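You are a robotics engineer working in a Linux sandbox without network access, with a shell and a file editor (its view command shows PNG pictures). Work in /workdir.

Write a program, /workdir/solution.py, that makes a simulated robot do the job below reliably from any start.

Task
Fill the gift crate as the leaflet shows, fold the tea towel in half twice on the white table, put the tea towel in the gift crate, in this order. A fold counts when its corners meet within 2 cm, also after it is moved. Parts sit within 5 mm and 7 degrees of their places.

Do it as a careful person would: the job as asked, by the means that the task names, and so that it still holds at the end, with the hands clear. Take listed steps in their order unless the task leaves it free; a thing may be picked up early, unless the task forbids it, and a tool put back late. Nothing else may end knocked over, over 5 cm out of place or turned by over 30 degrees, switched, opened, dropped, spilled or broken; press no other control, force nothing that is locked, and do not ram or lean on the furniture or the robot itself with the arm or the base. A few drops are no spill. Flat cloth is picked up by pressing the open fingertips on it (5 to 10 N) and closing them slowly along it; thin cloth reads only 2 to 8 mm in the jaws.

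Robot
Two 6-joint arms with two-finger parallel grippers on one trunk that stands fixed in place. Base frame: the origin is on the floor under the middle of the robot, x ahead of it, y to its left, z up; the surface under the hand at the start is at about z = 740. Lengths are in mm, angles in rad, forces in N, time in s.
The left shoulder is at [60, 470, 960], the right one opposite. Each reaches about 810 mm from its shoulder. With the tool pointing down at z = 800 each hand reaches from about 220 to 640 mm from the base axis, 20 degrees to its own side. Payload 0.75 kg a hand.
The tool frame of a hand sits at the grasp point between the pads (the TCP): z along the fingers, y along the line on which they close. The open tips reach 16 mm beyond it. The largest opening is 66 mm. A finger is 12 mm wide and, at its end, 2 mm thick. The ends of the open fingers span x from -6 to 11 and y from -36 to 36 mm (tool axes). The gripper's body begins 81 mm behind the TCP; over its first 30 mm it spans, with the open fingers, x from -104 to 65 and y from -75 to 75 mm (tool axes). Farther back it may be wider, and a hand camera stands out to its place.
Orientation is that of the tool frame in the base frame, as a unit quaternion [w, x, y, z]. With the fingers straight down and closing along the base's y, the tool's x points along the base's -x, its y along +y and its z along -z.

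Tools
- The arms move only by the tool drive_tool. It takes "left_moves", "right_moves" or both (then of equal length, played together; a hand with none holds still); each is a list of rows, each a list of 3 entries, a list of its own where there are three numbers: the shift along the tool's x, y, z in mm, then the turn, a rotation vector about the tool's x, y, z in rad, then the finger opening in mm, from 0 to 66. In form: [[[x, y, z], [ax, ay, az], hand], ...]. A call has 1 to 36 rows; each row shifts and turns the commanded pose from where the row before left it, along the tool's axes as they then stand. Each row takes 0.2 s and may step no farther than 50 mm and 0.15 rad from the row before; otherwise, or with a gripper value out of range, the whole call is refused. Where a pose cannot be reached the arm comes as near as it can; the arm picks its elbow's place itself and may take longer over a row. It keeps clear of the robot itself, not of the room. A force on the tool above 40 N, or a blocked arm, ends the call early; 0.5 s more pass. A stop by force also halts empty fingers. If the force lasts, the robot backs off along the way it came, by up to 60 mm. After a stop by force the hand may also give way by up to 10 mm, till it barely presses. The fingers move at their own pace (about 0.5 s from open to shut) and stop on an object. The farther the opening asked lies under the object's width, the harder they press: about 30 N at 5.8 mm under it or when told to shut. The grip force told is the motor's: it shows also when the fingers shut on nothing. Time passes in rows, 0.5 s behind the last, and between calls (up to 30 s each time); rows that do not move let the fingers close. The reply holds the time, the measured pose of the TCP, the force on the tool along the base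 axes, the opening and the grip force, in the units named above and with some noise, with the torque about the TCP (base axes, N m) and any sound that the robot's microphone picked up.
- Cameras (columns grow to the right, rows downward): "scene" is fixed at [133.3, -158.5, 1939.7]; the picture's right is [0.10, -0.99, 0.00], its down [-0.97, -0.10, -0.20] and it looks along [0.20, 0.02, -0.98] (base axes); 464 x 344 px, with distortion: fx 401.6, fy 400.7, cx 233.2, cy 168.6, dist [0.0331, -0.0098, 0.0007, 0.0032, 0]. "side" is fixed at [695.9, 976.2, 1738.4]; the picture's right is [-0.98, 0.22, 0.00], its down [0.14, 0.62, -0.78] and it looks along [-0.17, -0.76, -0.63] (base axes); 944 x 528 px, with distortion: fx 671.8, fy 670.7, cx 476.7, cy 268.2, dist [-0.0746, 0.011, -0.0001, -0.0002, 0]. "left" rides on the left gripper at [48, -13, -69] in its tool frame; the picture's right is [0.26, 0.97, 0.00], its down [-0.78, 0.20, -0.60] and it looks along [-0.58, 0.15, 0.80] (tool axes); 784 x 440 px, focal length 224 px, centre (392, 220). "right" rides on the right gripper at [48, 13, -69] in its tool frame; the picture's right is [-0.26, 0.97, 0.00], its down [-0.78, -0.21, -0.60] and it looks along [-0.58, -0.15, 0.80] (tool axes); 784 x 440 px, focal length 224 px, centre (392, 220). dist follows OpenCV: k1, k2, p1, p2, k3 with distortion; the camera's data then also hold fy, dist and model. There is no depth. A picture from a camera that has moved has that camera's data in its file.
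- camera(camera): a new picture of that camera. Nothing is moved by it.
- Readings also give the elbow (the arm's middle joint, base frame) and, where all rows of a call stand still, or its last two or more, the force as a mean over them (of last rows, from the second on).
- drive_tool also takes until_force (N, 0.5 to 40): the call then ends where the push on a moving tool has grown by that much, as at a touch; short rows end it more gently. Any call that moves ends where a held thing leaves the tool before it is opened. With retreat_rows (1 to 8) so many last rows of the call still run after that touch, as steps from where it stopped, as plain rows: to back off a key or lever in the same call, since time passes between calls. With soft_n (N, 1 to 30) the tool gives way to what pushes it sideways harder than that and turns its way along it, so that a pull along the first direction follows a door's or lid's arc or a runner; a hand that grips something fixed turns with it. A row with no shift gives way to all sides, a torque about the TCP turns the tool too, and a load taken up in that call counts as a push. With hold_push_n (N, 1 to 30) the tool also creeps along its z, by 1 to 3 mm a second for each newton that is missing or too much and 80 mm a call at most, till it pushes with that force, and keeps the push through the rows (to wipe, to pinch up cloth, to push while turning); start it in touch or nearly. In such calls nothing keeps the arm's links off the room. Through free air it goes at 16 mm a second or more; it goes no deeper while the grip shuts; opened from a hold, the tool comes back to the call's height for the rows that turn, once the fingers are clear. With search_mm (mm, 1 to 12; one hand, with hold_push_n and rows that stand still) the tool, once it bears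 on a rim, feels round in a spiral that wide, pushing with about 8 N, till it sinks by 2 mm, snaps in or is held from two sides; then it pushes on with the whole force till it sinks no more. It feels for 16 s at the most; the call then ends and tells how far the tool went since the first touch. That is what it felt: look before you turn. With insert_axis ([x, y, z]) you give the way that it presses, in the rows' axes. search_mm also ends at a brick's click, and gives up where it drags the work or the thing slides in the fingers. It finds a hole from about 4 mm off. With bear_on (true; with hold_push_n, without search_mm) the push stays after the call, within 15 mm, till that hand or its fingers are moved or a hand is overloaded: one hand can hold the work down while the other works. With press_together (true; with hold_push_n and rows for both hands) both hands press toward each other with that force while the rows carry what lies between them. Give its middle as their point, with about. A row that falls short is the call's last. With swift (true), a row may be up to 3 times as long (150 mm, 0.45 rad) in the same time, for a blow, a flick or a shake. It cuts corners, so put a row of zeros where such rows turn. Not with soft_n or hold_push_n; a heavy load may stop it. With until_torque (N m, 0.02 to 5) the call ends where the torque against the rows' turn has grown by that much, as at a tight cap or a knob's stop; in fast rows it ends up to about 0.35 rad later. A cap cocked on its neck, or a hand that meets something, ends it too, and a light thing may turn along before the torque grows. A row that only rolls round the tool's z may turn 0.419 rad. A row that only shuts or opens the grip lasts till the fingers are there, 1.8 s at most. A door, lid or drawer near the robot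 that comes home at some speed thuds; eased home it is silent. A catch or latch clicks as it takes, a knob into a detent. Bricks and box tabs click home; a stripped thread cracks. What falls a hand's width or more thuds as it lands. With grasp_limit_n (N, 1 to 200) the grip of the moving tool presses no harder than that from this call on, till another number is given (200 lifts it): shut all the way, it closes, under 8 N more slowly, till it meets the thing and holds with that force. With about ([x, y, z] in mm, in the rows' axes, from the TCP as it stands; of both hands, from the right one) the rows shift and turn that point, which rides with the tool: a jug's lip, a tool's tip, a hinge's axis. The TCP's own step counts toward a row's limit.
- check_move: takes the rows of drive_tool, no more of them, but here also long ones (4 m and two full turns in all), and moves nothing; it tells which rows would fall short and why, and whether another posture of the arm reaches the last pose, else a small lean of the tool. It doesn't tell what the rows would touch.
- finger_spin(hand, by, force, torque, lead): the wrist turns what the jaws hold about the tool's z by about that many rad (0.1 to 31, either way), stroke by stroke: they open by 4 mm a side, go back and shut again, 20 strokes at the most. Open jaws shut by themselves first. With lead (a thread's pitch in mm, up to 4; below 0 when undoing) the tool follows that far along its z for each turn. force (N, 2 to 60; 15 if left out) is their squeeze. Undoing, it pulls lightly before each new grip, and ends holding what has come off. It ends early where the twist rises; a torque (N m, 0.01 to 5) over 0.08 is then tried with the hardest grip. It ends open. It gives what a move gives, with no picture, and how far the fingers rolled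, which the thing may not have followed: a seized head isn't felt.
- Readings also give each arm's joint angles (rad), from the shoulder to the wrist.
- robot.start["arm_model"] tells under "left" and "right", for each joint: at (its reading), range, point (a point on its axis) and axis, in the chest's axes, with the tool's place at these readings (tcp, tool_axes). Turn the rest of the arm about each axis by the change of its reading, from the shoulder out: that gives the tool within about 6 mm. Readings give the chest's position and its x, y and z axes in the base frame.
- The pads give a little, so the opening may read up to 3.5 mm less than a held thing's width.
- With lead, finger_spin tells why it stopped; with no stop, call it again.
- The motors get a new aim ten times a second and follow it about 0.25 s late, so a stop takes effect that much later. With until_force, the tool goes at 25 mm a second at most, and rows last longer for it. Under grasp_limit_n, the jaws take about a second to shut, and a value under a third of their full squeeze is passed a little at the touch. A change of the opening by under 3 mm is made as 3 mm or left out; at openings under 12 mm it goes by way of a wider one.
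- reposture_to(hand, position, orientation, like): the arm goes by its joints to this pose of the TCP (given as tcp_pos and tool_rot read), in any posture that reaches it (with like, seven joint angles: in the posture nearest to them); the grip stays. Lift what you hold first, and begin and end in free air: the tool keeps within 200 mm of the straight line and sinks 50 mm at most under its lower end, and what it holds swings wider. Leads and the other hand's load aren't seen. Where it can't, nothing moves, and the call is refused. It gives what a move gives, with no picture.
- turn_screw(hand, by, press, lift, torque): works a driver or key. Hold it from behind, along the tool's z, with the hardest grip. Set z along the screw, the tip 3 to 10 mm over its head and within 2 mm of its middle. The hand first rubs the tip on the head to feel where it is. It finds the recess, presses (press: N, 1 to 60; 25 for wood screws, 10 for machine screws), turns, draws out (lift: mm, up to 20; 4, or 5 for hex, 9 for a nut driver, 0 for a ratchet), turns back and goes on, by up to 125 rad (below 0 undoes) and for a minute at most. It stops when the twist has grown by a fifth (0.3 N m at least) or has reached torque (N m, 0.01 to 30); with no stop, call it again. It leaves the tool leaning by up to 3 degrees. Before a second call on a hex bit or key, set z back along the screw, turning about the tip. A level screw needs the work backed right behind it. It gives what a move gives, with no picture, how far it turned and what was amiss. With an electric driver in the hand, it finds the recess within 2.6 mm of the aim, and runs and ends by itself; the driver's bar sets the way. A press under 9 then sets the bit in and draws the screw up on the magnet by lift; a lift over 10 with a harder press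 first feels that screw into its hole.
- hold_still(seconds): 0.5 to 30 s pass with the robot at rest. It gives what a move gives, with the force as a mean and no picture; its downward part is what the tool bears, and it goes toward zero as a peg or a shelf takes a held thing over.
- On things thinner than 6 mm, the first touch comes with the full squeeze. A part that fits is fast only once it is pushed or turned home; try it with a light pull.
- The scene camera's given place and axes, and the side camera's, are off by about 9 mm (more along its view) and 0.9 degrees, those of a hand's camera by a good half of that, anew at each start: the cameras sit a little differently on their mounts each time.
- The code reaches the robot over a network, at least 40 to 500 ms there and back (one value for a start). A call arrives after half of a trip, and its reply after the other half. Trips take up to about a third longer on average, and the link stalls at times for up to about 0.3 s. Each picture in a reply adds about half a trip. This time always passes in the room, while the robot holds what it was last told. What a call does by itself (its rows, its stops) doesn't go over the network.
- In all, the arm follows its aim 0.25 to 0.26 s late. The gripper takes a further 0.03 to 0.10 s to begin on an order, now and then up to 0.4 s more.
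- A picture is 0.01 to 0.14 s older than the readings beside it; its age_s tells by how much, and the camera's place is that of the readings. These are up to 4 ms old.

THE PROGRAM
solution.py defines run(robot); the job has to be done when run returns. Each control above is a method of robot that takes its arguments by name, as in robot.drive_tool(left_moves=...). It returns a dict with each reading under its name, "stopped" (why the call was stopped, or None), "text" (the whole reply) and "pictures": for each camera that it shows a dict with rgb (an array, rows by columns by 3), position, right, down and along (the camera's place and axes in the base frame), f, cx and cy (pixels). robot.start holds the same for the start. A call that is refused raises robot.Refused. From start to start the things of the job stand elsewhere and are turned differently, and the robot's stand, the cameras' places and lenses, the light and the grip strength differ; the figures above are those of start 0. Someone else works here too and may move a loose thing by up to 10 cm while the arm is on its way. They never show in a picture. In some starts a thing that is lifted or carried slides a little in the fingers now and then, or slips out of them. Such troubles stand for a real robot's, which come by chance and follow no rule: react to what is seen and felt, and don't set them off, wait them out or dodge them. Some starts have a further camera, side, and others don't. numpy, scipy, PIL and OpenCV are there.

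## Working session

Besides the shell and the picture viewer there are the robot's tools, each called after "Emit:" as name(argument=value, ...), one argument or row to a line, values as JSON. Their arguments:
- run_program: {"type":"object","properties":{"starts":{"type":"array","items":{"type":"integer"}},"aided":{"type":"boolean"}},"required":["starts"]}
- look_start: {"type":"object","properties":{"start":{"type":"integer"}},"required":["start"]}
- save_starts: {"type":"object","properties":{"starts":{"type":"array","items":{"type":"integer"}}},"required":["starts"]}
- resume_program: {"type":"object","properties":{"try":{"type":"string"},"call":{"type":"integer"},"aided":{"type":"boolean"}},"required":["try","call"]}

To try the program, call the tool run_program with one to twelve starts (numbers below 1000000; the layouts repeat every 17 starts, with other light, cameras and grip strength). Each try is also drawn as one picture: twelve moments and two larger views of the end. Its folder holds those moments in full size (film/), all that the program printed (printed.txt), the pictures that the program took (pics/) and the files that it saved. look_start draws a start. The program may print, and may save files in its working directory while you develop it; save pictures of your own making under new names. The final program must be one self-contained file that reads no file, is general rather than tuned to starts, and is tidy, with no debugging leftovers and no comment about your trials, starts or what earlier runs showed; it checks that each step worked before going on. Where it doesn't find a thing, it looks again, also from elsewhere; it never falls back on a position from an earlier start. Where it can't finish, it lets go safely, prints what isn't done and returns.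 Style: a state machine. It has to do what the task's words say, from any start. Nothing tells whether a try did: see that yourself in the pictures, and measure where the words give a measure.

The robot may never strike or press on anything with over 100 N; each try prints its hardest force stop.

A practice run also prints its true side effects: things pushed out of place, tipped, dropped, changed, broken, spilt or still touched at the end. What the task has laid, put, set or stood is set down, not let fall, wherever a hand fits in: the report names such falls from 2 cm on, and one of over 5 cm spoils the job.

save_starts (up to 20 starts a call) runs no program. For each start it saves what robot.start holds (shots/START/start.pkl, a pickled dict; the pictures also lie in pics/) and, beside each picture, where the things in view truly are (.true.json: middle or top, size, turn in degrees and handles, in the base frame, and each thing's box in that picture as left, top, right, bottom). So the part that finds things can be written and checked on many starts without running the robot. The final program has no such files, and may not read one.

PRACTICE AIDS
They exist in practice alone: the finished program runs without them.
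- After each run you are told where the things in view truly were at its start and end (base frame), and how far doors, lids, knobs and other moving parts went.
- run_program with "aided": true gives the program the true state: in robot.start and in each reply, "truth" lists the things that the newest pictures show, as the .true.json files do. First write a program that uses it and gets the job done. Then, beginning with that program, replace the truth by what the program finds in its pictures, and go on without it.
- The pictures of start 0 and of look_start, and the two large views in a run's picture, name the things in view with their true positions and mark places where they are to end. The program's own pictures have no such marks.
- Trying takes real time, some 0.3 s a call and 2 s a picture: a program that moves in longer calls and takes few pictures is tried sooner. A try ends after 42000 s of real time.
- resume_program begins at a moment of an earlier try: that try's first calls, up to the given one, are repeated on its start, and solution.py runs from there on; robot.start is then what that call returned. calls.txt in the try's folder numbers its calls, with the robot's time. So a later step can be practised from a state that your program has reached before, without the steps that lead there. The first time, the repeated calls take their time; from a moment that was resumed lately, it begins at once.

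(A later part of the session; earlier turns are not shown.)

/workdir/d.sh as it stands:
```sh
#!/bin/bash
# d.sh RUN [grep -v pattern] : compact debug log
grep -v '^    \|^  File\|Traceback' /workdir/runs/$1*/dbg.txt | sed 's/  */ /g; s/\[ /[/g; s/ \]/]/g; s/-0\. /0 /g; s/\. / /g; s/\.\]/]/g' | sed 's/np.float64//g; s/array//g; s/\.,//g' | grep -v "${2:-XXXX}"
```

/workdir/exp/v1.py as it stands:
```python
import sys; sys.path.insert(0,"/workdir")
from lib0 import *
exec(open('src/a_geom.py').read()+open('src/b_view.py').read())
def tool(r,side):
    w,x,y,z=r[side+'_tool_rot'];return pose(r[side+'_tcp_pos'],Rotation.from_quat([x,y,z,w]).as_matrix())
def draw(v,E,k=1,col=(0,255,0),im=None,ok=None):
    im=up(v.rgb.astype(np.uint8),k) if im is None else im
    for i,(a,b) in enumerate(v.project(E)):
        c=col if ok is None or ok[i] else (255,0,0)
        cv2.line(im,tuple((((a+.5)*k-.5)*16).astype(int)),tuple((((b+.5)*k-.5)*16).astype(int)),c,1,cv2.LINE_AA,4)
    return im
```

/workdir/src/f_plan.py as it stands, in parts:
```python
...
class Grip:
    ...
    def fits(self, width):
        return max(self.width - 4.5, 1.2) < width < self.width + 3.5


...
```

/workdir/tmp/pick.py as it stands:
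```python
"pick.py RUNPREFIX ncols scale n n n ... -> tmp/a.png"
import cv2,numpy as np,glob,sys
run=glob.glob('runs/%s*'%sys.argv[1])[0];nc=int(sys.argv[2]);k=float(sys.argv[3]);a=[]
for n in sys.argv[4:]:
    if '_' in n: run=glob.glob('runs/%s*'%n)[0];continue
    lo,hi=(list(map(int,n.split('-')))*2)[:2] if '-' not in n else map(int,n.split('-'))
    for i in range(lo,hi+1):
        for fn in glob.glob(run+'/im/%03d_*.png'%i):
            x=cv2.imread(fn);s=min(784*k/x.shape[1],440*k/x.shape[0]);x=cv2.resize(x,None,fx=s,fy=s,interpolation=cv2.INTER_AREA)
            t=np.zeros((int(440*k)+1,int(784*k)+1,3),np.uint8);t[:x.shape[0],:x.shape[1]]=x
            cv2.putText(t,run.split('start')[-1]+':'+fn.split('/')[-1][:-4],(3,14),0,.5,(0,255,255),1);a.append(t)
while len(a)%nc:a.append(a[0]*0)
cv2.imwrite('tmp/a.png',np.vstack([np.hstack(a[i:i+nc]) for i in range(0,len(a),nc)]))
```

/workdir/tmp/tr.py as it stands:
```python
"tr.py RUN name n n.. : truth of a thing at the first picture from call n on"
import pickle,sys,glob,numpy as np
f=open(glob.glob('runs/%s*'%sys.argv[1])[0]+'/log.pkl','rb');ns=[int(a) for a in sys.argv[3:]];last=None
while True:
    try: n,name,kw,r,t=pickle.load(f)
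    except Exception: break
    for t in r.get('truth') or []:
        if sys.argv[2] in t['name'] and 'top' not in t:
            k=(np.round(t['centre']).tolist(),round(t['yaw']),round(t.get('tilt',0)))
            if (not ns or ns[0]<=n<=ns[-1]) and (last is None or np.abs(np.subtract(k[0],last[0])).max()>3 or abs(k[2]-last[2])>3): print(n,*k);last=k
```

```bash
cd /workdir; ./d.sh 022_start107 ' off \|route\| rec \|  crate \|search' | cut -c1-170 | sed -n '/place divider/,$p' | grep -v "sight\|crate right\|crate left" | head -70; python3 tmp/tr.py 022_start107 divider 50 230;  python3 tmp/tr.py 022_start107 'gift crate' 0 230
```

```text
[47 76s] place divider 5.07
[51 84s] load left divider 5.0 57 0.84 [0.5 -0.5 -3 -1.4 0.7 -0.5] err [-1.7 -1.2 1 1.1 1.5 0] [1.9 -1 1]
[51 84s] load right divider 5.0 43 0.85 [2.1 0.5 -0.2 1.7 -0.9 0.3] err [-0.2 -1.4 -0.4 -0.4 0.3 0] [0.4 -0.6 -0.4]
[56 89s] load left divider 5.0 57 0.84 [-1.8 -0.8 0.1 -1.3 0.6 -0] err [-0.8 -0.3 0.1 0.8 1.2 0] [1 -1.7 0.1]
[56 89s] load right divider 5.0 43 0.91 [1.7 0.7 0.2 1.3 -0.7 0.1] err [0.2 -0.9 -1.2 -0.2 0.1 0] [0.1 -1.1 -1.2]
[64 112s] load left divider 5.0 50 0.85 [0.4 -0.2 -2.4 -2.1 4.4 0.1] err [2.9 -1.1 0.3 1.5 4.4 3] [-4 -0.5 0.3]
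[64 112s] load right divider 5.0 38 0.67 [1.5 -0.3 -0.5 1.4 -0.7 0.5] err [4.2 -0.7 -0.5 0.1 3.5 3] [-5.3 -0.7 -0.5]
[64 112s] thread [-1.2 -1.4 25.5 1.2 3.3 0.2] [-2.2 1.4 -0.4 -0.2 0.3 0.2] [-8 -3.4 1.4] [0.9 -1.7 26 0 3]
[64 112s] TROUBLE PLACE one end has missed its slot
[67 112s] == RESCUE_PART
[72 125s] follow [0.9 -0.3 1.2 -0.5 -0.2 -0.1]
[73 125s] load right divider 5.0 41 0.67 [2.9 -0.4 2.3 0.6 2.1 -0.3] err [-4.8 1.3 -0.6 -0.6 50.6 49] [-0.5 -1.7 -0.6]
[73 125s] == CARRY
[73 125s] == PLACE
[73 125s] place divider 4.76
[77 135s] load left divider 5.0 56 0.8 [-5.6 -0.6 0.5 -0.8 -2 0.2] err [-0.5 -0.2 1 0.1 1.9 2] [0 -1.8 1]
[77 135s] load right divider 5.0 37 0.58 [0.5 0.4 -0.1 0.2 -0.3 0.3] err [-0.1 -0.6 0.7 -0.2 2.2 2] [-0.3 -1.4 0.7]
[82 140s] load left divider 5.0 55 0.88 [-1.2 -0.5 0.8 -1.2 0.9 -0.2] err [-1.4 -0.7 0.4 0.3 1.3 1] [1.2 -1.6 0.4]
[82 140s] load right divider 5.0 37 0.58 [1.2 0.3 -0.2 0.8 -0.1 0.6] err [-0.4 -0.9 -0.3 -0.7 1.1 1] [0.2 -1.3 -0.3]
[90 164s] load left divider 5.0 49 0.89 [0.5 0.1 -1.9 -1.5 0.5 -0.1] err [2 -0.9 0.5 1.7 1.2 2] [-2.1 0.1 0.5]
[90 164s] load right divider 5.0 36 0.58 [1.6 -0.3 -0.6 1.4 -0.4 0.6] err [3.3 -0.5 -0.4 0.2 0.7 2] [-3.5 -0.2 -0.4]
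[90 164s] thread [-0.4 -0.1 24.6 0.6 0.1 -0.2] [-0.9 0.3 -0.2 -0.2 0 0.1] [-8.3 -3.9 1.5] [-1.1 -0.6 25 0 2]
[91 167s] sink 0 0 [2.6 0.5 9.9 0.2 -0.5 -0.1] [4 1.4 0.8]
[92 168s] sink 0 0 [-0.1 -0.2 -0.3 -0.2 0 0] [-8 -3.7 6.7]
[94 172s] STOP right hand out of reach, approached as far as the arm can: row 5 (row 5: joint 5 at its end (1 is at the shoulder); short by 19.0 mm and 0.0 rad)
[95 173s] TROUBLE PLACE it is out of reach
[98 173s] == RESCUE_PART
[102 180s] STOP right hand out of reach, approached as far as the arm can: row 1 (row 1: joint 5 at its end (1 is at the shoulder); short by 3.0 mm and 0.017 rad)
[105 185s] follow [-1.6 -1.7 -2.4 0.3 -0.1 -0.1]
[105 185s] == FIND_PART
[107 188s] found divider [114.5 73.8 0 87.8 0 0]
[107 188s] == PICK
[107 188s] pick divider right [1 0 27]/15/w6
[115 230s] closed 7.9 [1.5 1.2 -0.3 0.2 -0.1 -0.1]
[117 232s] load right divider 8.8 93 0.48 [-0.9 1.2 -0.5 -0.1 -2.5 1.5] err [120.3 82.3 13.7 89.4 1.7 9] [-126.4 -71 13.7]
[117 232s] == CARRY
[117 232s] == PLACE
[117 232s] place divider 1.1
[121 240s] TROUBLE PLACE it is not in the fingers
[124 240s] == RESCUE_PART
[130 252s] follow [-12.9 45.6 -0.1 0.6 -0.3 1.4]
[130 252s] == FIND_PART
[132 257s] found divider [199.5 9.4 0 -3 0 0]
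[132 257s] == PICK
[132 257s] pick divider right [1 0 27]/15/w6
[140 297s] closed 7.7 [0.9 0.8 0.1 -0.1 0 -0]
[141 299s] TROUBLE PICK it is not in the fingers
[144 299s] == RESCUE_PART
[150 310s] follow [8.2 2.5 0.8 0.1 -0.2 -1.5]
[150 310s] == FIND_PART
[175 382s] found divider [47.8 149.1 0 -89.4 0 0]
[175 382s] == PICK
[175 382s] TROUBLE PICK no hand can take it
[178 382s] == RESCUE_PART
[184 393s] follow [0.3 0.3 -1.1 0.5 -0.1 0]
[184 393s] == FIND_PART
[209 435s] found divider [89.4 142 0 -89.3 0 0]
[209 435s] == PICK
[209 435s] pick divider right [1 0 27]/15/w6
[218 450s] closed 7.9 [1.7 1.6 0.3 0.4 -0.2 -0.3]
[219 452s] TROUBLE PICK it is not in the fingers
[223 458s] STOP stopped in row 12 (right hand): the force on the tool passed its limit at 48 N (the readings are from after the stop); the commanded pose is now the measu
[224 460s] STOP stopped in row 5 (right hand): the arm was blocked; the commanded pose is now the measured one
50 [422.0, -258.0, 824.0] 6 0
52 [418.0, -257.0, 814.0] 6 1
56 [416.0, -257.0, 818.0] 6 0
58 [416.0, -258.0, 813.0] 6 0
60 [419.0, -257.0, 802.0] 6 4
61 [410.0, -258.0, 796.0] 6 1
65 [414.0, -256.0, 793.0] 6 3
70 [415.0, -257.0, 836.0] 6 3
71 [268.0, -686.0, 977.0] 163 49
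74 [409.0, -258.0, 827.0] 6 2
78 [414.0, -259.0, 813.0] 6 1
86 [416.0, -259.0, 800.0] 6 4
87 [409.0, -260.0, 795.0] 5 2
91 [409.0, -260.0, 777.0] 5 2
92 [406.0, -261.0, 767.0] 5 2
115 [410.0, -260.0, 767.0] 5 0
116 [408.0, -260.0, 787.0] 5 9
118 [319.0, -146.0, 797.0] -83 12
127 [322.0, -154.0, 767.0] -83 0
141 [323.0, -152.0, 777.0] -84 9
147 [330.0, -150.0, 767.0] -85 0
219 [328.0, -149.0, 786.0] -84 8
223 [356.0, -342.0, 813.0] -90 22
224 [367.0, -331.0, 794.0] -90 13
0 [410.0, -189.0, 760.0] -174 0
11 [739.0, 75.0, 873.0] -90 0
12 [410.0, -189.0, 760.0] -174 0
12 [739.0, 75.0, 873.0] -90 0
13 [410.0, -189.0, 760.0] -174 0
13 [739.0, 75.0, 873.0] -90 0
14 [410.0, -189.0, 760.0] -174 0
14 [739.0, 75.0, 873.0] -90 0
15 [410.0, -189.0, 760.0] -174 0
15 [739.0, 75.0, 873.0] -90 0
16 [410.0, -189.0, 760.0] -174 0
16 [739.0, 75.0, 873.0] -90 0
17 [410.0, -189.0, 760.0] -174 0
22 [739.0, 75.0, 873.0] -90 0
23 [410.0, -189.0, 760.0] -174 0
23 [739.0, 75.0, 873.0] -90 0
24 [410.0, -189.0, 760.0] -174 0
24 [739.0, 75.0, 873.0] -90 0
25 [410.0, -189.0, 760.0] -174 0
25 [739.0, 75.0, 873.0] -90 0
26 [410.0, -189.0, 760.0] -174 0
26 [739.0, 75.0, 873.0] -90 0
27 [410.0, -189.0, 760.0] -174 0
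27 [739.0, 75.0, 873.0] -90 0
28 [410.0, -189.0, 760.0] -174 0
28 [739.0, 75.0, 873.0] -90 0
29 [410.0, -189.0, 760.0] -174 0
29 [739.0, 75.0, 873.0] -90 0
30 [410.0, -189.0, 760.0] -174 0
30 [739.0, 75.0, 873.0] -90 0
31 [410.0, -189.0, 760.0] -174 0
31 [739.0, 75.0, 873.0] -90 0
32 [410.0, -189.0, 760.0] -174 0
32 [739.0, 75.0, 873.0] -90 0
33 [410.0, -189.0, 760.0] -174 0
33 [739.0, 75.0, 873.0] -90 0
34 [410.0, -189.0, 760.0] -174 0
34 [739.0, 75.0, 873.0] -90 0
35 [410.0, -189.0, 760.0] -174 0
35 [739.0, 75.0, 873.0] -90 0
36 [410.0, -189.0, 760.0] -174 0
36 [739.0, 75.0, 873.0] -90 0
37 [410.0, -189.0, 760.0] -174 0
37 [739.0, 75.0, 873.0] -90 0
38 [410.0, -189.0, 760.0] -174 0
38 [739.0, 75.0, 873.0] -90 0
39 [410.0, -189.0, 760.0] -174 0
39 [739.0, 75.0, 873.0] -90 0
40 [410.0, -189.0, 760.0] -174 0
40 [739.0, 75.0, 873.0] -90 0
41 [410.0, -189.0, 760.0] -174 0
41 [739.0, 75.0, 873.0] -90 0
42 [410.0, -189.0, 760.0] -174 0
42 [739.0, 75.0, 873.0] -90 0
43 [410.0, -189.0, 760.0] -174 0
43 [739.0, 75.0, 873.0] -90 0
44 [410.0, -189.0, 760.0] -174 0
44 [739.0, 75.0, 873.0] -90 0
45 [410.0, -189.0, 760.0] -174 0
45 [739.0, 75.0, 873.0] -90 0
46 [410.0, -189.0, 760.0] -174 0
46 [739.0, 75.0, 873.0] -90 0
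47 [410.0, -189.0, 760.0] -174 0
47 [739.0, 75.0, 873.0] -90 0
48 [410.0, -189.0, 760.0] -174 0
48 [739.0, 75.0, 873.0] -90 0
49 [410.0, -189.0, 760.0] -174 0
49 [739.0, 75.0, 873.0] -90 0
50 [410.0, -189.0, 760.0] -174 0
50 [739.0, 75.0, 873.0] -90 0
51 [410.0, -189.0, 760.0] -174 0
51 [739.0, 75.0, 873.0] -90 0
52 [410.0, -189.0, 760.0] -174 0
52 [739.0, 75.0, 873.0] -90 0
53 [410.0, -189.0, 760.0] -174 0
53 [739.0, 75.0, 873.0] -90 0
54 [410.0, -189.0, 760.0] -174 0
54 [739.0, 75.0, 873.0] -90 0
55 [410.0, -189.0, 760.0] -174 0
55 [739.0, 75.0, 873.0] -90 0
56 [410.0, -189.0, 760.0] -174 0
56 [739.0, 75.0, 873.0] -90 0
57 [410.0, -189.0, 760.0] -174 0
57 [739.0, 75.0, 873.0] -90 0
58 [410.0, -189.0, 760.0] -174 0
58 [739.0, 75.0, 873.0] -90 0
59 [410.0, -189.0, 760.0] -174 0
59 [739.0, 75.0, 873.0] -90 0
60 [410.0, -189.0, 760.0] -174 0
60 [739.0, 75.0, 873.0] -90 0
61 [405.0, -191.0, 760.0] -175 0
61 [739.0, 75.0, 873.0] -90 0
62 [407.0, -190.0, 760.0] -174 0
62 [739.0, 75.0, 873.0] -90 0
63 [407.0, -190.0, 760.0] -174 0
63 [739.0, 75.0, 873.0] -90 0
64 [407.0, -190.0, 760.0] -174 0
64 [739.0, 75.0, 873.0] -90 0
65 [407.0, -190.0, 760.0] -174 0
65 [739.0, 75.0, 873.0] -90 0
66 [407.0, -190.0, 760.0] -174 0
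66 [739.0, 75.0, 873.0] -90 0
67 [407.0, -190.0, 760.0] -174 0
67 [739.0, 75.0, 873.0] -90 0
68 [407.0, -190.0, 760.0] -174 0
68 [739.0, 75.0, 873.0] -90 0
69 [407.0, -190.0, 760.0] -174 0
69 [739.0, 75.0, 873.0] -90 0
70 [407.0, -190.0, 760.0] -174 0
70 [739.0, 75.0, 873.0] -90 0
71 [407.0, -190.0, 760.0] -174 0
75 [739.0, 75.0, 873.0] -90 0
76 [407.0, -190.0, 760.0] -174 0
76 [739.0, 75.0, 873.0] -90 0
77 [407.0, -190.0, 760.0] -174 0
77 [739.0, 75.0, 873.0] -90 0
78 [407.0, -190.0, 760.0] -174 0
78 [739.0, 75.0, 873.0] -90 0
79 [407.0, -190.0, 760.0] -174 0
79 [739.0, 75.0, 873.0] -90 0
80 [407.0, -190.0, 760.0] -174 0
80 [739.0, 75.0, 873.0] -90 0
81 [407.0, -190.0, 760.0] -174 0
81 [739.0, 75.0, 873.0] -90 0
82 [407.0, -190.0, 760.0] -174 0
82 [739.0, 75.0, 873.0] -90 0
83 [407.0, -190.0, 760.0] -174 0
83 [739.0, 75.0, 873.0] -90 0
84 [407.0, -190.0, 760.0] -174 0
84 [739.0, 75.0, 873.0] -90 0
85 [407.0, -190.0, 760.0] -174 0
85 [739.0, 75.0, 873.0] -90 0
86 [407.0, -190.0, 760.0] -174 0
86 [739.0, 75.0, 873.0] -90 0
87 [403.0, -192.0, 760.0] -175 0
87 [739.0, 75.0, 873.0] -90 0
88 [404.0, -192.0, 760.0] -175 0
88 [739.0, 75.0, 873.0] -90 0
89 [404.0, -192.0, 760.0] -175 0
89 [739.0, 75.0, 873.0] -90 0
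90 [404.0, -192.0, 760.0] -175 0
90 [739.0, 75.0, 873.0] -90 0
91 [403.0, -192.0, 760.0] -175 0
91 [739.0, 75.0, 873.0] -90 0
92 [401.0, -193.0, 760.0] -175 0
92 [739.0, 75.0, 873.0] -90 0
93 [401.0, -193.0, 760.0] -175 0
93 [739.0, 75.0, 873.0] -90 0
94 [401.0, -193.0, 760.0] -175 0
94 [739.0, 75.0, 873.0] -90 0
95 [401.0, -193.0, 760.0] -175 0
95 [739.0, 75.0, 873.0] -90 0
96 [401.0, -193.0, 760.0] -175 0
96 [739.0, 75.0, 873.0] -90 0
97 [401.0, -193.0, 760.0] -175 0
97 [739.0, 75.0, 873.0] -90 0
98 [401.0, -193.0, 760.0] -175 0
98 [739.0, 75.0, 873.0] -90 0
99 [401.0, -193.0, 760.0] -175 0
99 [739.0, 75.0, 873.0] -90 0
100 [401.0, -193.0, 760.0] -175 0
100 [739.0, 75.0, 873.0] -90 0
101 [401.0, -193.0, 760.0] -175 0
101 [739.0, 75.0, 873.0] -90 0
102 [401.0, -193.0, 760.0] -175 0
102 [739.0, 75.0, 873.0] -90 0
103 [401.0, -193.0, 760.0] -175 0
103 [739.0, 75.0, 873.0] -90 0
104 [401.0, -193.0, 760.0] -175 0
108 [739.0, 75.0, 873.0] -90 0
109 [401.0, -193.0, 760.0] -175 0
109 [739.0, 75.0, 873.0] -90 0
110 [401.0, -193.0, 760.0] -175 0
110 [739.0, 75.0, 873.0] -90 0
111 [401.0, -193.0, 760.0] -175 0
111 [739.0, 75.0, 873.0] -90 0
112 [401.0, -193.0, 760.0] -175 0
112 [739.0, 75.0, 873.0] -90 0
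113 [401.0, -193.0, 760.0] -175 0
113 [739.0, 75.0, 873.0] -90 0
114 [401.0, -193.0, 760.0] -175 0
114 [739.0, 75.0, 873.0] -90 0
115 [403.0, -192.0, 760.0] -175 0
115 [739.0, 75.0, 873.0] -90 0
116 [403.0, -193.0, 781.0] -175 9
116 [739.0, 75.0, 873.0] -90 0
117 [403.0, -193.0, 781.0] -175 9
117 [739.0, 75.0, 873.0] -90 0
118 [387.0, -139.0, 793.0] 97 12
119 [739.0, 75.0, 873.0] -90 0
120 [387.0, -139.0, 793.0] 97 12
120 [739.0, 75.0, 873.0] -90 0
121 [387.0, -139.0, 793.0] 97 12
121 [739.0, 75.0, 873.0] -90 0
122 [387.0, -139.0, 793.0] 97 12
122 [739.0, 75.0, 873.0] -90 0
123 [387.0, -139.0, 793.0] 97 12
123 [739.0, 75.0, 873.0] -90 0
124 [387.0, -139.0, 793.0] 97 12
124 [739.0, 75.0, 873.0] -90 0
125 [387.0, -139.0, 793.0] 97 12
125 [739.0, 75.0, 873.0] -90 0
126 [387.0, -139.0, 794.0] 97 12
126 [739.0, 75.0, 873.0] -90 0
127 [389.0, -146.0, 760.0] 97 0
127 [739.0, 75.0, 873.0] -90 0
128 [389.0, -146.0, 760.0] 97 0
128 [739.0, 75.0, 873.0] -90 0
129 [389.0, -146.0, 760.0] 97 0
133 [739.0, 75.0, 873.0] -90 0
134 [389.0, -146.0, 760.0] 97 0
134 [739.0, 75.0, 873.0] -90 0
135 [389.0, -146.0, 760.0] 97 0
135 [739.0, 75.0, 873.0] -90 0
136 [389.0, -146.0, 760.0] 97 0
136 [739.0, 75.0, 873.0] -90 0
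137 [389.0, -146.0, 760.0] 97 0
137 [739.0, 75.0, 873.0] -90 0
138 [389.0, -146.0, 760.0] 97 0
138 [739.0, 75.0, 873.0] -90 0
139 [389.0, -146.0, 760.0] 97 0
139 [739.0, 75.0, 873.0] -90 0
140 [390.0, -146.0, 760.0] 97 0
140 [739.0, 75.0, 873.0] -90 0
141 [392.0, -145.0, 780.0] 96 9
141 [739.0, 75.0, 873.0] -90 0
142 [392.0, -145.0, 780.0] 96 9
142 [739.0, 75.0, 873.0] -90 0
143 [392.0, -145.0, 780.0] 96 9
143 [739.0, 75.0, 873.0] -90 0
144 [392.0, -144.0, 780.0] 96 9
144 [739.0, 75.0, 873.0] -90 0
145 [392.0, -144.0, 781.0] 95 9
145 [739.0, 75.0, 873.0] -90 0
146 [392.0, -144.0, 781.0] 95 9
146 [739.0, 75.0, 873.0] -90 0
147 [398.0, -143.0, 760.0] 95 0
147 [739.0, 75.0, 873.0] -90 0
148 [398.0, -143.0, 760.0] 95 0
148 [739.0, 75.0, 873.0] -90 0
149 [398.0, -143.0, 760.0] 95 0
151 [739.0, 75.0, 873.0] -90 0
152 [398.0, -143.0, 760.0] 95 0
152 [739.0, 75.0, 873.0] -90 0
153 [398.0, -143.0, 760.0] 95 0
156 [739.0, 75.0, 873.0] -90 0
157 [398.0, -143.0, 760.0] 95 0
157 [739.0, 75.0, 873.0] -90 0
158 [398.0, -143.0, 760.0] 95 0
158 [739.0, 75.0, 873.0] -90 0
159 [398.0, -143.0, 760.0] 95 0
159 [739.0, 75.0, 873.0] -90 0
160 [398.0, -143.0, 760.0] 95 0
160 [739.0, 75.0, 873.0] -90 0
161 [398.0, -143.0, 760.0] 95 0
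162 [739.0, 75.0, 873.0] -90 0
163 [398.0, -143.0, 760.0] 95 0
163 [739.0, 75.0, 873.0] -90 0
164 [398.0, -143.0, 760.0] 95 0
164 [739.0, 75.0, 873.0] -90 0
165 [398.0, -143.0, 760.0] 95 0
190 [739.0, 75.0, 873.0] -90 0
191 [398.0, -143.0, 760.0] 95 0
191 [739.0, 75.0, 873.0] -90 0
192 [398.0, -143.0, 760.0] 95 0
192 [739.0, 75.0, 873.0] -90 0
193 [398.0, -143.0, 760.0] 95 0
193 [739.0, 75.0, 873.0] -90 0
194 [398.0, -143.0, 760.0] 95 0
194 [739.0, 75.0, 873.0] -90 0
195 [398.0, -143.0, 760.0] 95 0
196 [739.0, 75.0, 873.0] -90 0
197 [398.0, -143.0, 760.0] 95 0
197 [739.0, 75.0, 873.0] -90 0
198 [398.0, -143.0, 760.0] 95 0
198 [739.0, 75.0, 873.0] -90 0
199 [398.0, -143.0, 760.0] 95 0
211 [739.0, 75.0, 873.0] -90 0
212 [398.0, -143.0, 760.0] 95 0
212 [739.0, 75.0, 873.0] -90 0
213 [398.0, -143.0, 760.0] 95 0
213 [739.0, 75.0, 873.0] -90 0
214 [398.0, -143.0, 760.0] 95 0
214 [739.0, 75.0, 873.0] -90 0
215 [398.0, -143.0, 760.0] 95 0
215 [739.0, 75.0, 873.0] -90 0
216 [398.0, -143.0, 760.0] 95 0
216 [739.0, 75.0, 873.0] -90 0
217 [398.0, -143.0, 760.0] 95 0
217 [739.0, 75.0, 873.0] -90 0
218 [398.0, -141.0, 760.0] 95 0
218 [739.0, 75.0, 873.0] -90 0
219 [396.0, -142.0, 780.0] 96 8
219 [739.0, 75.0, 873.0] -90 0
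220 [396.0, -142.0, 780.0] 96 8
220 [739.0, 75.0, 873.0] -90 0
221 [396.0, -141.0, 781.0] 96 9
221 [739.0, 75.0, 873.0] -90 0
222 [396.0, -141.0, 781.0] 96 9
222 [739.0, 75.0, 873.0] -90 0
223 [424.0, -339.0, 807.0] 90 22
223 [739.0, 75.0, 873.0] -90 0
224 [435.0, -329.0, 788.0] 90 13
```

```bash
cd /workdir; ./d.sh 022_start113 ' off \|route\| rec \|sink' | cut -c1-150 | grep -v "sight\|crate right\|crate left\| load\|CARRY" | sed -n '/pick red/,$p' | head -50; ./d.sh 022_start117 ' off \|route\| rec \|crate ' | cut -c1-170 | grep -B6 -A12 'TROUBLE PLACE'; ./d.sh 022_start106 ' off \|route\| rec \|crate ' | cut -c1-170 | grep -B6 -A1 'TROUBLE PLACE'
```

```text
[78 126s] pick red jar right [2 0 36]/15/w44
[80 130s] TROUBLE PICK it is not where it was
[83 130s] == RESCUE_PART
[89 140s] follow [-0.3 -0.1 0.2 0 -0.1 -0]
[89 140s] == FIND_PART
[91 143s] search right 0.69 [640.32 -183.84 740]
[91 143s] found red jar [-1.7 2.2 0.5 0 0 0]
[91 143s] == PICK
[91 143s] pick red jar right [3 0 37]/25/w44
[98 152s] closed 44.0 [1.4 1 1.7 0.1 -0.2 -0.1]
[100 154s] == PLACE
[100 154s] place red jar 3.62
[116 177s] == CHECK_PART
[117 177s] verify red jar right 18 0.52 [1.5 5.7 -6.9 -0.1 0.1 0] true [0.3 2.6 -0.5 -72 0]
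[121 181s] verify red jar right 14 0.62 [1.2 5.6 -8 -0.2 0.1 -0] true [0.3 2.6 -0.5 -72 0]
[121 181s] verify red jar right 24 0.75 [3.5 3.9 -3.4 -0.4 -0.1 -0.1] true [0.3 2.6 -0.5 -72 0]
[123 184s] verify red jar right 22 0.81 [1 3.4 -0.5 -0.1 0.2 -0] true [0.3 2.6 -0.5 -72 0]
[123 184s] verify red jar right 21 0.69 [0.2 3.8 0.2 -0.2 0.2 -0] true [0.3 2.6 -0.5 -72 0]
[123 184s] NOT SEATED
[123 184s] == PICK
[123 184s] pick red jar right [0 0 36]/0/w44
[129 193s] closed 44.0 [-1.1 -0.5 -3.2 0.1 0.1 -0.4]
[131 194s] == PLACE
[131 194s] place red jar 2.49
[146 248s] == CHECK_PART
[147 248s] verify red jar right 20 0.78 [-0.5 -0.7 3.2 0 0 0] true [-1.5 -0.5 -0.5 -71 0]
[147 248s] == NEXT_PART
[147 248s] == PICK
[147 248s] pick purple jar right [3 0 37]/35/w44
[155 335s] closed 44.0 [1.1 0.8 -0.5 -0.1 0.2 0.3]
[157 337s] == PLACE
[157 337s] place purple jar 5.64
[172 366s] == CHECK_PART
[173 366s] verify purple jar right 5 0.95 [0.5 0.6 -1.1 0 0 -0] true [1 1.5 -0.5 38 0]
[177 372s] verify purple jar right 10 0.88 [1.2 1.6 -0.9 0 0 -0] true [1 1.5 -0.5 38 0]
[177 372s] verify purple jar right 20 0.82 [1.2 2.8 0.7 -0.1 0.1 0] true [1 1.5 -0.5 38 0]
[177 372s] == NEXT_PART
[177 372s] == PICK
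[214 385s] closed 44.1 [0.7 -0.3 -1.3 0 0.2 0.1]
[216 387s] load right green jar 44.1 25 0.8 [-0.1 0.1 -0.1 0.2 -0.5 -0.2] err [-0.2 4.2 -0.2 0 1.4 0] [-0.5 -0.7 -0.2]
[216 387s] == CARRY
[216 387s] == PLACE
[216 387s] place green jar 7.55
[217 390s] STOP stopped in row 4 (right hand): the held thing left the tool; the commanded pose is now the measured one
[217 390s] TROUBLE PLACE stopped in row 4 (right hand): the held thing left the tool; the commanded pose is now the measured one
[220 390s] == RESCUE_PART
[226 398s] follow [0.4 1.5 -0.1 0.2 0.3 -0.3]
[226 398s] == FIND_PART
[228 401s] search right 0.94 [727.88 -329.68 739.12]
[228 401s] found green jar [0.9 4.3 0.5 0 0 0]
[228 401s] == PICK
[228 401s] pick green jar right [3 0 45]/35/w44
[230 404s] sight green jar 36 0.9 [0.6 0.1 -0.7 0.2 0.7 0.2] err [1.4 4.5 -0.2 0 0.7 0]
[233 406s] sight green jar 38 0.83 [-0.9 -0.1 0.6 -0.1 0.5 -0.1] err [0.6 4.1 0.4 0 1.2 0]
[235 409s] closed 44.1 [2.4 0.5 -0.9 -0.1 -0.2 -0]
[237 411s] load right green jar 44.1 24 0.81 [-0.5 0 -0.1 0.2 -0.5 -0.1] err [-0.5 3.4 0 0 1.5 1] [-0.9 -1.2 -0]
[237 411s] == CARRY
[52 72s] load right divider 4.9 29 0.79 [-0.1 0.9 -0.2 -0.1 -0.2 -0.4] err [2.6 -2.3 0.5 0.1 0.8 0] [-0.2 0.2 0.5]
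[56 75s] load left divider 4.9 58 0.79 [-0.2 -0.2 0.4 0.5 0.2 0.4] err [3.4 -2.7 0.2 0.2 0.6 1] [-0.6 -0.6 0.2]
[56 75s] load right divider 4.9 28 0.8 [-0.1 0.9 0.1 0.7 -0.2 -0.1] err [2.6 -2.6 0.1 0.4 1.3 1] [-0.5 0.2 0.1]
[62 95s] load left divider 4.9 56 0.76 [1.1 0 0.3 0.6 4.8 0.8] err [2 -3.9 0.5 -0.4 4.6 4] [-1.8 0.7 0.5]
[62 95s] load right divider 4.9 28 0.79 [0.1 0.1 -0.2 -0.4 -0.1 -0.3] err [1.9 -3.9 0.7 -0.2 4.4 4] [-1.8 0.8 0.7]
[62 95s] thread [3.1 -1.6 25.8 -0.8 4.3 -0.3] [0.8 4.5 0.5 0.4 -0.4 0] [3.4 4.7 -0.9] [0.3 -2 25 1 4]
[62 95s] TROUBLE PLACE one end has missed its slot
[65 95s] == RESCUE_PART
```

```bash
cd /workdir
sed -i "s/if sys.argv\[2\] in t\['name'\] and/if sys.argv[2] in t['name'] and 'leaf' not in t['name'] and/" tmp/tr.py; ls runs/022_start103/im | sed -n '48,62p' | tr '\n' ' '; ls runs/022_start109/im | sed -n '44,58p' | tr '\n' ' '; ls runs/007_start7/im | tail -8 | tr '\n' ' '; python3 tmp/pick.py 022_start103 3 0.8 118-122 022_start109 112-116
```

```text
128_left.png 131_right.png 134_right.png 137_right.png 140_left.png 143_left.png 146_right.png 149_right.png 152_right.png 153_left.png 154_right.png 155_scene.png 161_scene.png 163_right.png 165_scene.png 114_right.png 116_scene.png 119_left.png 122_left.png 125_right.png 128_right.png 131_right.png 134_left.png 137_left.png 140_right.png 143_right.png 146_right.png 147_left.png 148_right.png 149_scene.png 015_left.png 017_left.png 019_left.png 021_left.png 024_left.png 029_left.png 031_left.png 032_right.png 
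```

View /workdir/tmp/a.png

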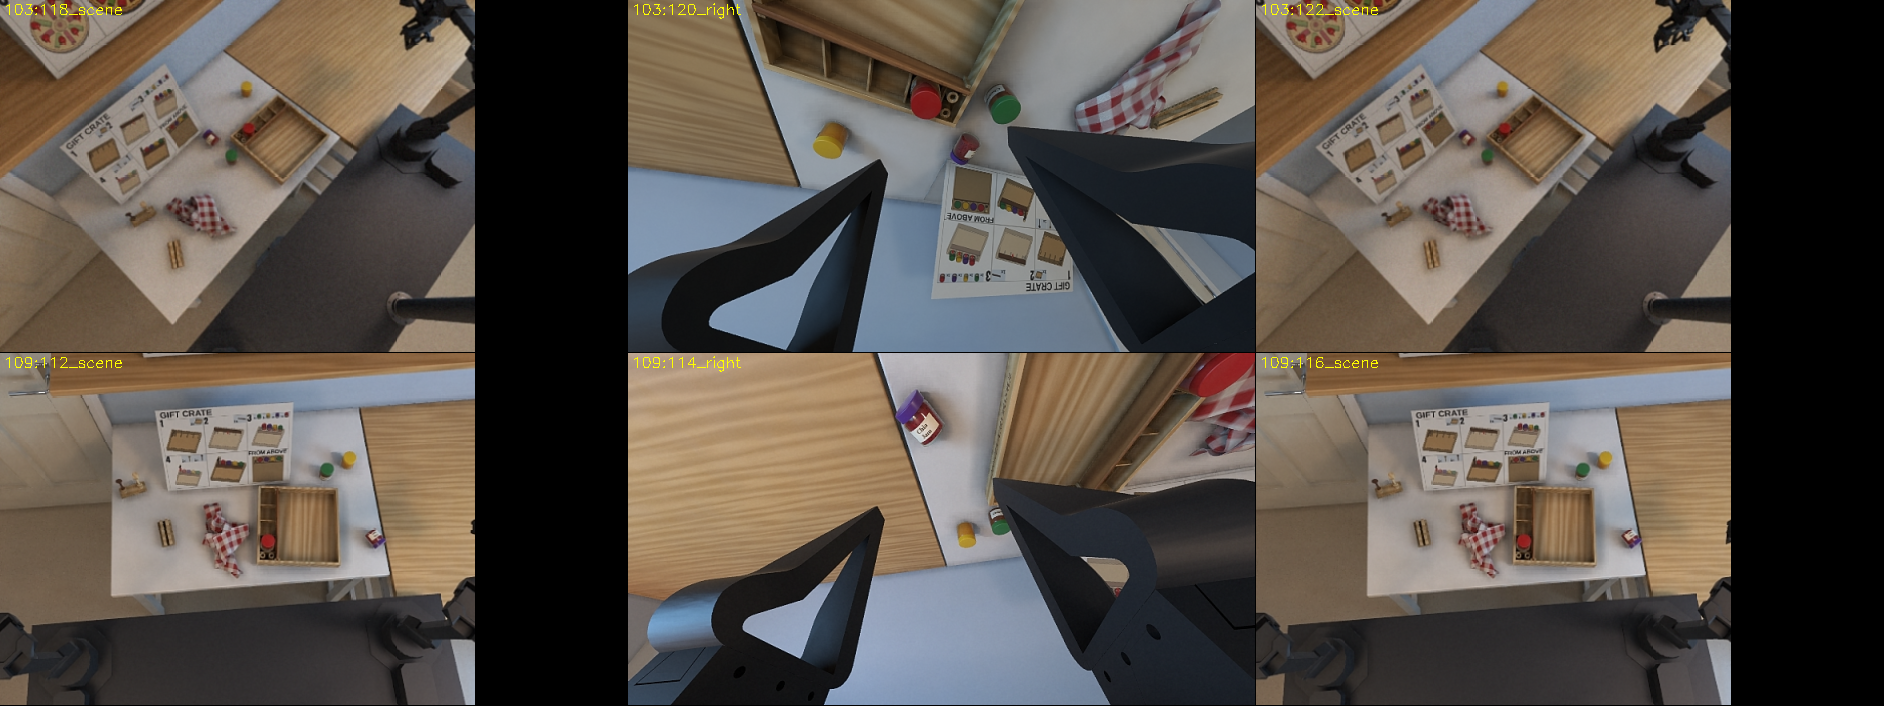

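```bash
cd /workdir; sed -n '/^HUES/,$p' src/b_view.py; cat exp/v2.py
```

```text
HUES = {"red": (2, 13, 0.7), "purple": (66, 18, 0.5), "yellow": (-83, 11, 0.6), "green": (-148, 25, 0.4),
        "wood": (-50, 24, 0.24)}


def camera_pose(picture):
    axes = np.column_stack([picture["right"], picture["down"], picture["along"]])
    return pose(picture["position"], Rotation.from_matrix(axes).as_matrix())


def sample(image, pixels, outside=0):
    """Bilinear lookup of an image at an array of pixel places."""
    flat = np.clip(np.nan_to_num(pixels), -1e4, 1e4).astype(np.float32).reshape(-1, 2)
    padded = np.pad(flat, ((0, 512 - len(flat) % 512), (0, 0))).reshape(-1, 512, 2)
    values = cv2.remap(image, padded, None, cv2.INTER_LINEAR, borderValue=(outside,) * 4)
    values = values.reshape((-1,) + image.shape[2:])[:len(flat)]
    return values.reshape(np.shape(pixels)[:-1] + image.shape[2:])


class View:
    """A picture with its camera. `hidden` marks what the robot itself covers."""

    def __init__(self, picture, T=None, tints=None):
        self.tints = [] if tints is None else tints  # how white has looked in this camera's pictures
        self.rgb = np.asarray(picture["rgb"], np.float32)
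        self.T = camera_pose(picture) if T is None else T
        self.focal = vec(picture["f"], picture.get("fy", picture["f"]))
        self.centre = vec(picture["cx"], picture["cy"]) - 0.5
        self.dist = np.asarray(picture.get("dist", np.zeros(5)), float)
        self.hidden = np.zeros(self.rgb.shape[:2], np.uint8)

    @property
    def eye(self):
        return self.T[:3, 3]

    def project(self, points):
        c = (np.asarray(points, float) - self.eye) @ self.T[:3, :3]
        u = np.clip(c[..., :2] / np.maximum(c[..., 2:], 1e-3), -30, 30)
        if self.dist.any():
            k1, k2, p1, p2, k3 = self.dist
            x, y = u[..., :1], u[..., 1:]
            r = np.minimum(x * x + y * y, 1.5)
            skew = np.concatenate([2 * p1 * x * y + p2 * (r + 2 * x * x),
                                   p1 * (r + 2 * y * y) + 2 * p2 * x * y], -1)
            u = u * (1 + r * (k1 + r * (k2 + r * k3))) + skew
        return u * self.focal + self.centre

    def rays(self, pixels):
        u = (np.asarray(pixels, float) - self.centre) / self.focal
        if self.dist.any():
            u = cv2.undistortPoints(u.reshape(-1, 1, 2), np.eye(3), self.dist).reshape(u.shape)
        return unit(np.concatenate([u, np.ones_like(u[..., :1])], -1) @ self.T[:3, :3].T)

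    def on_plane(self, pixels, point, normal=UP):
        d = self.rays(pixels)
        return self.eye + d * (((point - self.eye) @ normal) / (d @ normal))[..., None]

    def on_level(self, pixels, z):
        return self.on_plane(pixels, z * UP)

    def shows(self, points):
        return sample(self.hidden, self.project(points), outside=255) == 0

    def cover(self, parts, margin=0):
        """A mask of the pixels that convex parts take up."""
        mask = np.zeros_like(self.hidden)
        for part in parts:
            depth = (part - self.eye) @ self.T[:3, 2] - 8
            front, back = depth > 0, depth <= 0
            share = depth[front, None] / (depth[front, None] - depth[back])
            cuts = part[front, None] + share[..., None] * (part[back] - part[front, None])
            if front.any():
                pixels = self.project(np.vstack([part[front], cuts.reshape(-1, 3)]))
                hull = cv2.convexHull(np.round(pixels).astype(np.int32))
                cv2.fillConvexPoly(mask, hull, 255)
                cv2.polylines(mask, [hull], True, 255, 2 * margin + 1)
        return mask

    def shades(self):
        """Log colours, counted from the white of the table."""
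        spots = floor_plan((260, -250), (620, 400), 6, TABLE).reshape(-1, 3)
        colours = sample(self.rgb, self.project(spots[self.shows(spots)]))
        if len(colours) < 500:
            colours = self.rgb[self.hidden == 0][::20]
        palest = colours.min(1)
        white = np.median(colours[palest >= np.percentile(palest, 65)], 0)
        self.tints.append(np.log((white + 1) / (white[1] + 1)))
        usual = np.median(self.tints, 0)
        white = (white[1] + 1) * np.exp(np.clip(self.tints[-1], usual - 0.05, usual + 0.05))
        return np.log(cv2.GaussianBlur(self.rgb, (0, 0), 0.6) / white + np.float32(0.04))

    def likeness(self, colour, where=...):
        """For each pixel, from 0 to 1, how much it has one of the HUES."""
        (hue, width, strength), shades = HUES[colour], self.shades[where]
        red, blue = (shades[..., i] - shades[..., 1] for i in (0, 2))
        off = abs(wrap(np.arctan2(blue, red) - hue * DEG)) / DEG
        return ramp(off, 1.6 * width, width) * ramp(np.hypot(red, blue), 0.4 * strength, strength)

    def read(self, image, points):
        """The values of an image of this view at points, not a number where they are out of sight."""
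        return sample(np.where(self.hidden, np.nan, image).astype(np.float32), self.project(points), np.nan)


def floor_plan(low, high, cell, z):
    """A level grid of points; the first index runs along x."""
    x, y = np.meshgrid(np.arange(low[0], high[0], cell), np.arange(low[1], high[1], cell), indexing="ij")
    return np.stack([x, y, np.full(x.shape, z)], -1).astype(float)


def behind_boxes(eye, points, boxes):
    """Which points are covered, seen from the eye, by axis-parallel boxes (low, high corner)."""
    boxes = np.asarray(boxes, float)
    d = (eye - points)[:, None] + 1e-9
    t0 = (boxes[:, 0] + 0.15 - points[:, None]) / d
    t1 = (boxes[:, 1] - 0.15 - points[:, None]) / d
    enter, leave = np.minimum(t0, t1).max(-1), np.maximum(t0, t1).min(-1)
    return ((enter < leave) & (leave > 0) & (enter < 1)).any(1)


def arc(centre, radius, count, first=0.0, last=2 * math.pi):
    """Short edges along a level circle, anticlockwise."""
    angles = np.linspace(first, last, count + 1)
    radius = radius * (1 + (angles[1] - angles[0]) ** 2 / 11)
    p = np.asarray(centre, float) + radius * np.array([toward(a) for a in angles])
    return np.stack([p[:-1], p[1:]], 1)


# How the colour left of an edge differs from that on its right.
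ANY = vec(0, 0, 0)
LIGHTER = vec(0.4, 0.4, 0.2)
DARKER = -LIGHTER
WARMER = vec(1.2, 0.3, -1.5)


class EdgeFit:
    """Finds the parameters that lay a model's edges onto those in a picture.

    `edges(x)` gives the edges (n, 2, 3) for parameters x, and `spread` is how far x may
    lie from zero. The result is `x`, its information matrix `info`, and the `share` of
    the `count` edges in sight that lie on an edge of the picture.
    """

    def __init__(self, view, edges, tones, spread, contrast=0.03):
        self.view, self.edges, self.contrast = view, edges, contrast
        self.spread = np.asarray(spread, float)
        self.x = np.zeros(len(spread))
        self.tones = np.broadcast_to(tones, (len(edges(self.x)), 3))
        self.info = np.zeros((len(spread),) * 2)
        self.share, self.count, self.score = 0.0, 0, 0.0
        self.random = np.random.default_rng(0)
        for scale in (1.0, 0.3):
            if not self.measure(scale):
                return
            self.search(scale)
        for _ in range(2):
            if not self.measure(0.0):
                return
            self.refine()

    def measure(self, scale):
        """Edge strength across each edge in sight, and how the edge moves with x."""
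        view, edges = self.view, self.edges(self.x)
        ends = view.project(edges)
        along = ends[:, 1] - ends[:, 0]
        use = view.shows(edges).all(1) & view.shows(edges.mean(1)) & (np.hypot(*along.T) > 0.7)
        self.used, self.count = use, int(use.sum())
        if self.count < 5:
            self.share = 0.0
            return False
        ends, along = ends[use], along[use]
        left = unit(along[:, ::-1] * (1, -1))
        moved = [view.project(self.edges(self.x + d)[use]).mean(1) for d in np.diag(self.spread * 1e-3)]
        self.slope = ((np.array(moved) - ends.mean(1)) * left).sum(-1).T / 1e-3
        self.reach = int(np.clip(3 * scale * np.linalg.norm(self.slope, axis=1).max(), 0, 70)) + 7
        spots = ends[:, :1] + np.linspace(0.1, 0.9, 7)[:, None] * along[:, None]
        offsets = np.arange(-self.reach, self.reach + 0.1, 0.5)
        spots = spots[:, :, None] + offsets[:, None] * left[:, None, None]
        colours = sample(view.rgb, spots).mean(1)
        covered = ndimage.maximum_filter1d(sample(view.hidden, spots, outside=255).max(1), 7) > 0
        level = ndimage.uniform_filter1d(colours.mean(-1), 41, mode="nearest") + 20
        change = 2 * ndimage.gaussian_filter1d(colours, 1.5, axis=1, order=1) / level[..., None]
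        tones = self.tones[use]
        signed = np.einsum("ikc,ic->ik", change, tones)
        either = np.hypot(change @ LIGHTER, change @ WARMER)
        self.strength = np.where(tones.any(1)[:, None], np.maximum(signed, 0), either) * ~covered
        self.covered = covered
        return True

    def search(self, scale):
        """Annealed random search for the best overall match."""
        merit = self.strength ** 2 / (self.strength ** 2 + (2 * self.contrast) ** 2)
        merit = (merit - 0.7 * ndimage.uniform_filter1d(merit, 25, mode="nearest")) * ~self.covered
        here = self.x / self.spread
        stiffness = self.slope.T @ self.slope / self.count
        rows = np.arange(self.count) * merit.shape[1]
        tries = self.random.normal(size=(4000, len(here))) * scale * 1.2
        tries[0] = 0
        for blur in (4.0, 2.5, 1.6, 1.0, 0.6):
            blur = min(blur, self.reach / 8)
            field = ndimage.gaussian_filter1d(ndimage.maximum_filter1d(merit, 2 * int(blur) + 1), 1.5 * blur)
            jitter = np.linalg.cholesky(np.linalg.inv(stiffness / (0.5 * blur) ** 2 + np.eye(len(here)) * 9))
            for _ in range(2):
                index = np.clip(2 * (tries @ self.slope.T + self.reach) + 0.5, 0, merit.shape[1] - 1)
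                score = field.ravel()[index.astype(int) + rows].mean(1) - 0.003 * ((here + tries) ** 2).sum(1)
                best = tries[np.argsort(-score)[:100]]
                offspring = np.repeat(best, 10, 0)
                tries = np.vstack([best, offspring + self.random.normal(size=offspring.shape) @ jitter.T])
        self.x = (here + best[0]) * self.spread

    def refine(self):
        """Robust least squares on the nearest strong edge."""
        s, rows = self.strength, np.arange(self.count)
        offsets = np.arange(s.shape[1]) / 2 - self.reach
        peaks = (s >= np.roll(s, 1, 1)) & (s > np.roll(s, -1, 1))
        k = np.clip((s * peaks * np.exp(-offsets ** 2 / 8)).argmax(1), 1, s.shape[1] - 2)
        before, top, after = s[rows, k - 1], s[rows, k], s[rows, k + 1]
        found = offsets[k] + np.clip(0.25 * (after - before) / (2 * top - before - after + 1e-9), -0.3, 0.3)
        trust = top ** 2 / (top ** 2 + self.contrast ** 2)
        # Blur lets a thing seem to swell or shrink, which is one more unknown.
        slope, here = np.c_[self.slope, np.full(self.count, 0.3)], np.r_[self.x / self.spread, 0]
        step = np.zeros(len(here))
        for width in (2.0, 1.2, 0.8, 0.6):
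            weight = trust / (1 + ((found - slope @ step) / width) ** 2) ** 2 / 0.5 ** 2
            info = (slope.T * weight) @ slope
            step = np.linalg.solve(info + np.eye(len(here)), slope.T @ (weight * found) - here)
        self.x = (here + step)[:-1] * self.spread
        info = info - np.outer(info[-1], info[-1]) / (info[-1, -1] + 1)
        self.info = info[:-1, :-1] / np.outer(self.spread, self.spread)
        self.miss = found - slope @ step
        self.matched = (abs(self.miss) < 1.0) & (top > 0.6 * self.contrast)
        self.share = float(self.matched.mean())
        self.score = float((trust * np.exp(-self.miss ** 2)).mean())
import sys; sys.path.insert(0,"/workdir")
from lib0 import *
for _f in sorted(glob.glob('src/*.py')): exec(compile(open(_f).read(),_f,'exec'))
exec('def tool'+open('exp/v1.py').read().split('def tool')[1])
def g6(g): return np.r_[g[:3], g[3:] / DEG].round(1)
def calviews(d,final=True,only=None):
    "dict n -> calibrated View (with .cam .tool .truth .read)"
    C=pickle.load(open(f'runs/{d}/views.pkl','rb'));out={};th={}
    for n,name,kw,r,t in runlog(d):
        if 'left_tcp_pos' in r:last=r
        for t in r.get('truth') or []: th[t['name']+('_top' if 'top' in t else '')]=t
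        if n in C and (only is None or n in only):
            (c,p),=r['pictures'].items();p=dict(p,rgb=rd(f'runs/{d}/'+p['rgb']));v=View(p,C[n][0 if final else 1]);v.picture=p
            v.hidden=np.unpackbits(C[n][2])[:v.hidden.size].reshape(v.hidden.shape)*255;v.cam=c;v.arm=None if c=='scene' else c;v.tool=C[n][3];v.truth=dict(th);v.rd=last;v.n=n;out[n]=v
    return out
def tpose(t,z=740): return pose(at_height(t['centre'],z),rot(t['yaw']*DEG*UP))
def bright(im): return np.clip(im*min(2.5,200/np.percentile(im,90)),0,255).astype(np.uint8)
def rect(v,o,u,w,ur,wr,k,g=10,gamma=1):
    a,b=np.meshgrid(np.arange(ur[0],ur[1],1/k),np.arange(wr[1],wr[0],-1/k))
    px=v.project(o+a[...,None]*u+b[...,None]*w).astype(np.float32)
    im=bright(255*(np.maximum(cv2.remap(v.rgb,px,None,cv2.INTER_CUBIC),0)/255)**gamma)
    for x in range(int(np.ceil(ur[0]/g))*g,ur[1],g): im[::6,int((x-ur[0])*k)]=(0,255,0) if x else (0,0,255); cv2.putText(im,str(x),(int((x-ur[0])*k),10),0,.33,(255,0,255))
    for y in range(int(np.ceil(wr[0]/g+.01))*g,wr[1],g): im[int((wr[1]-y)*k),::6]=(0,255,0); cv2.putText(im,str(y),(0,int((wr[1]-y)*k)),0,.33,(255,0,255))
    return im
```

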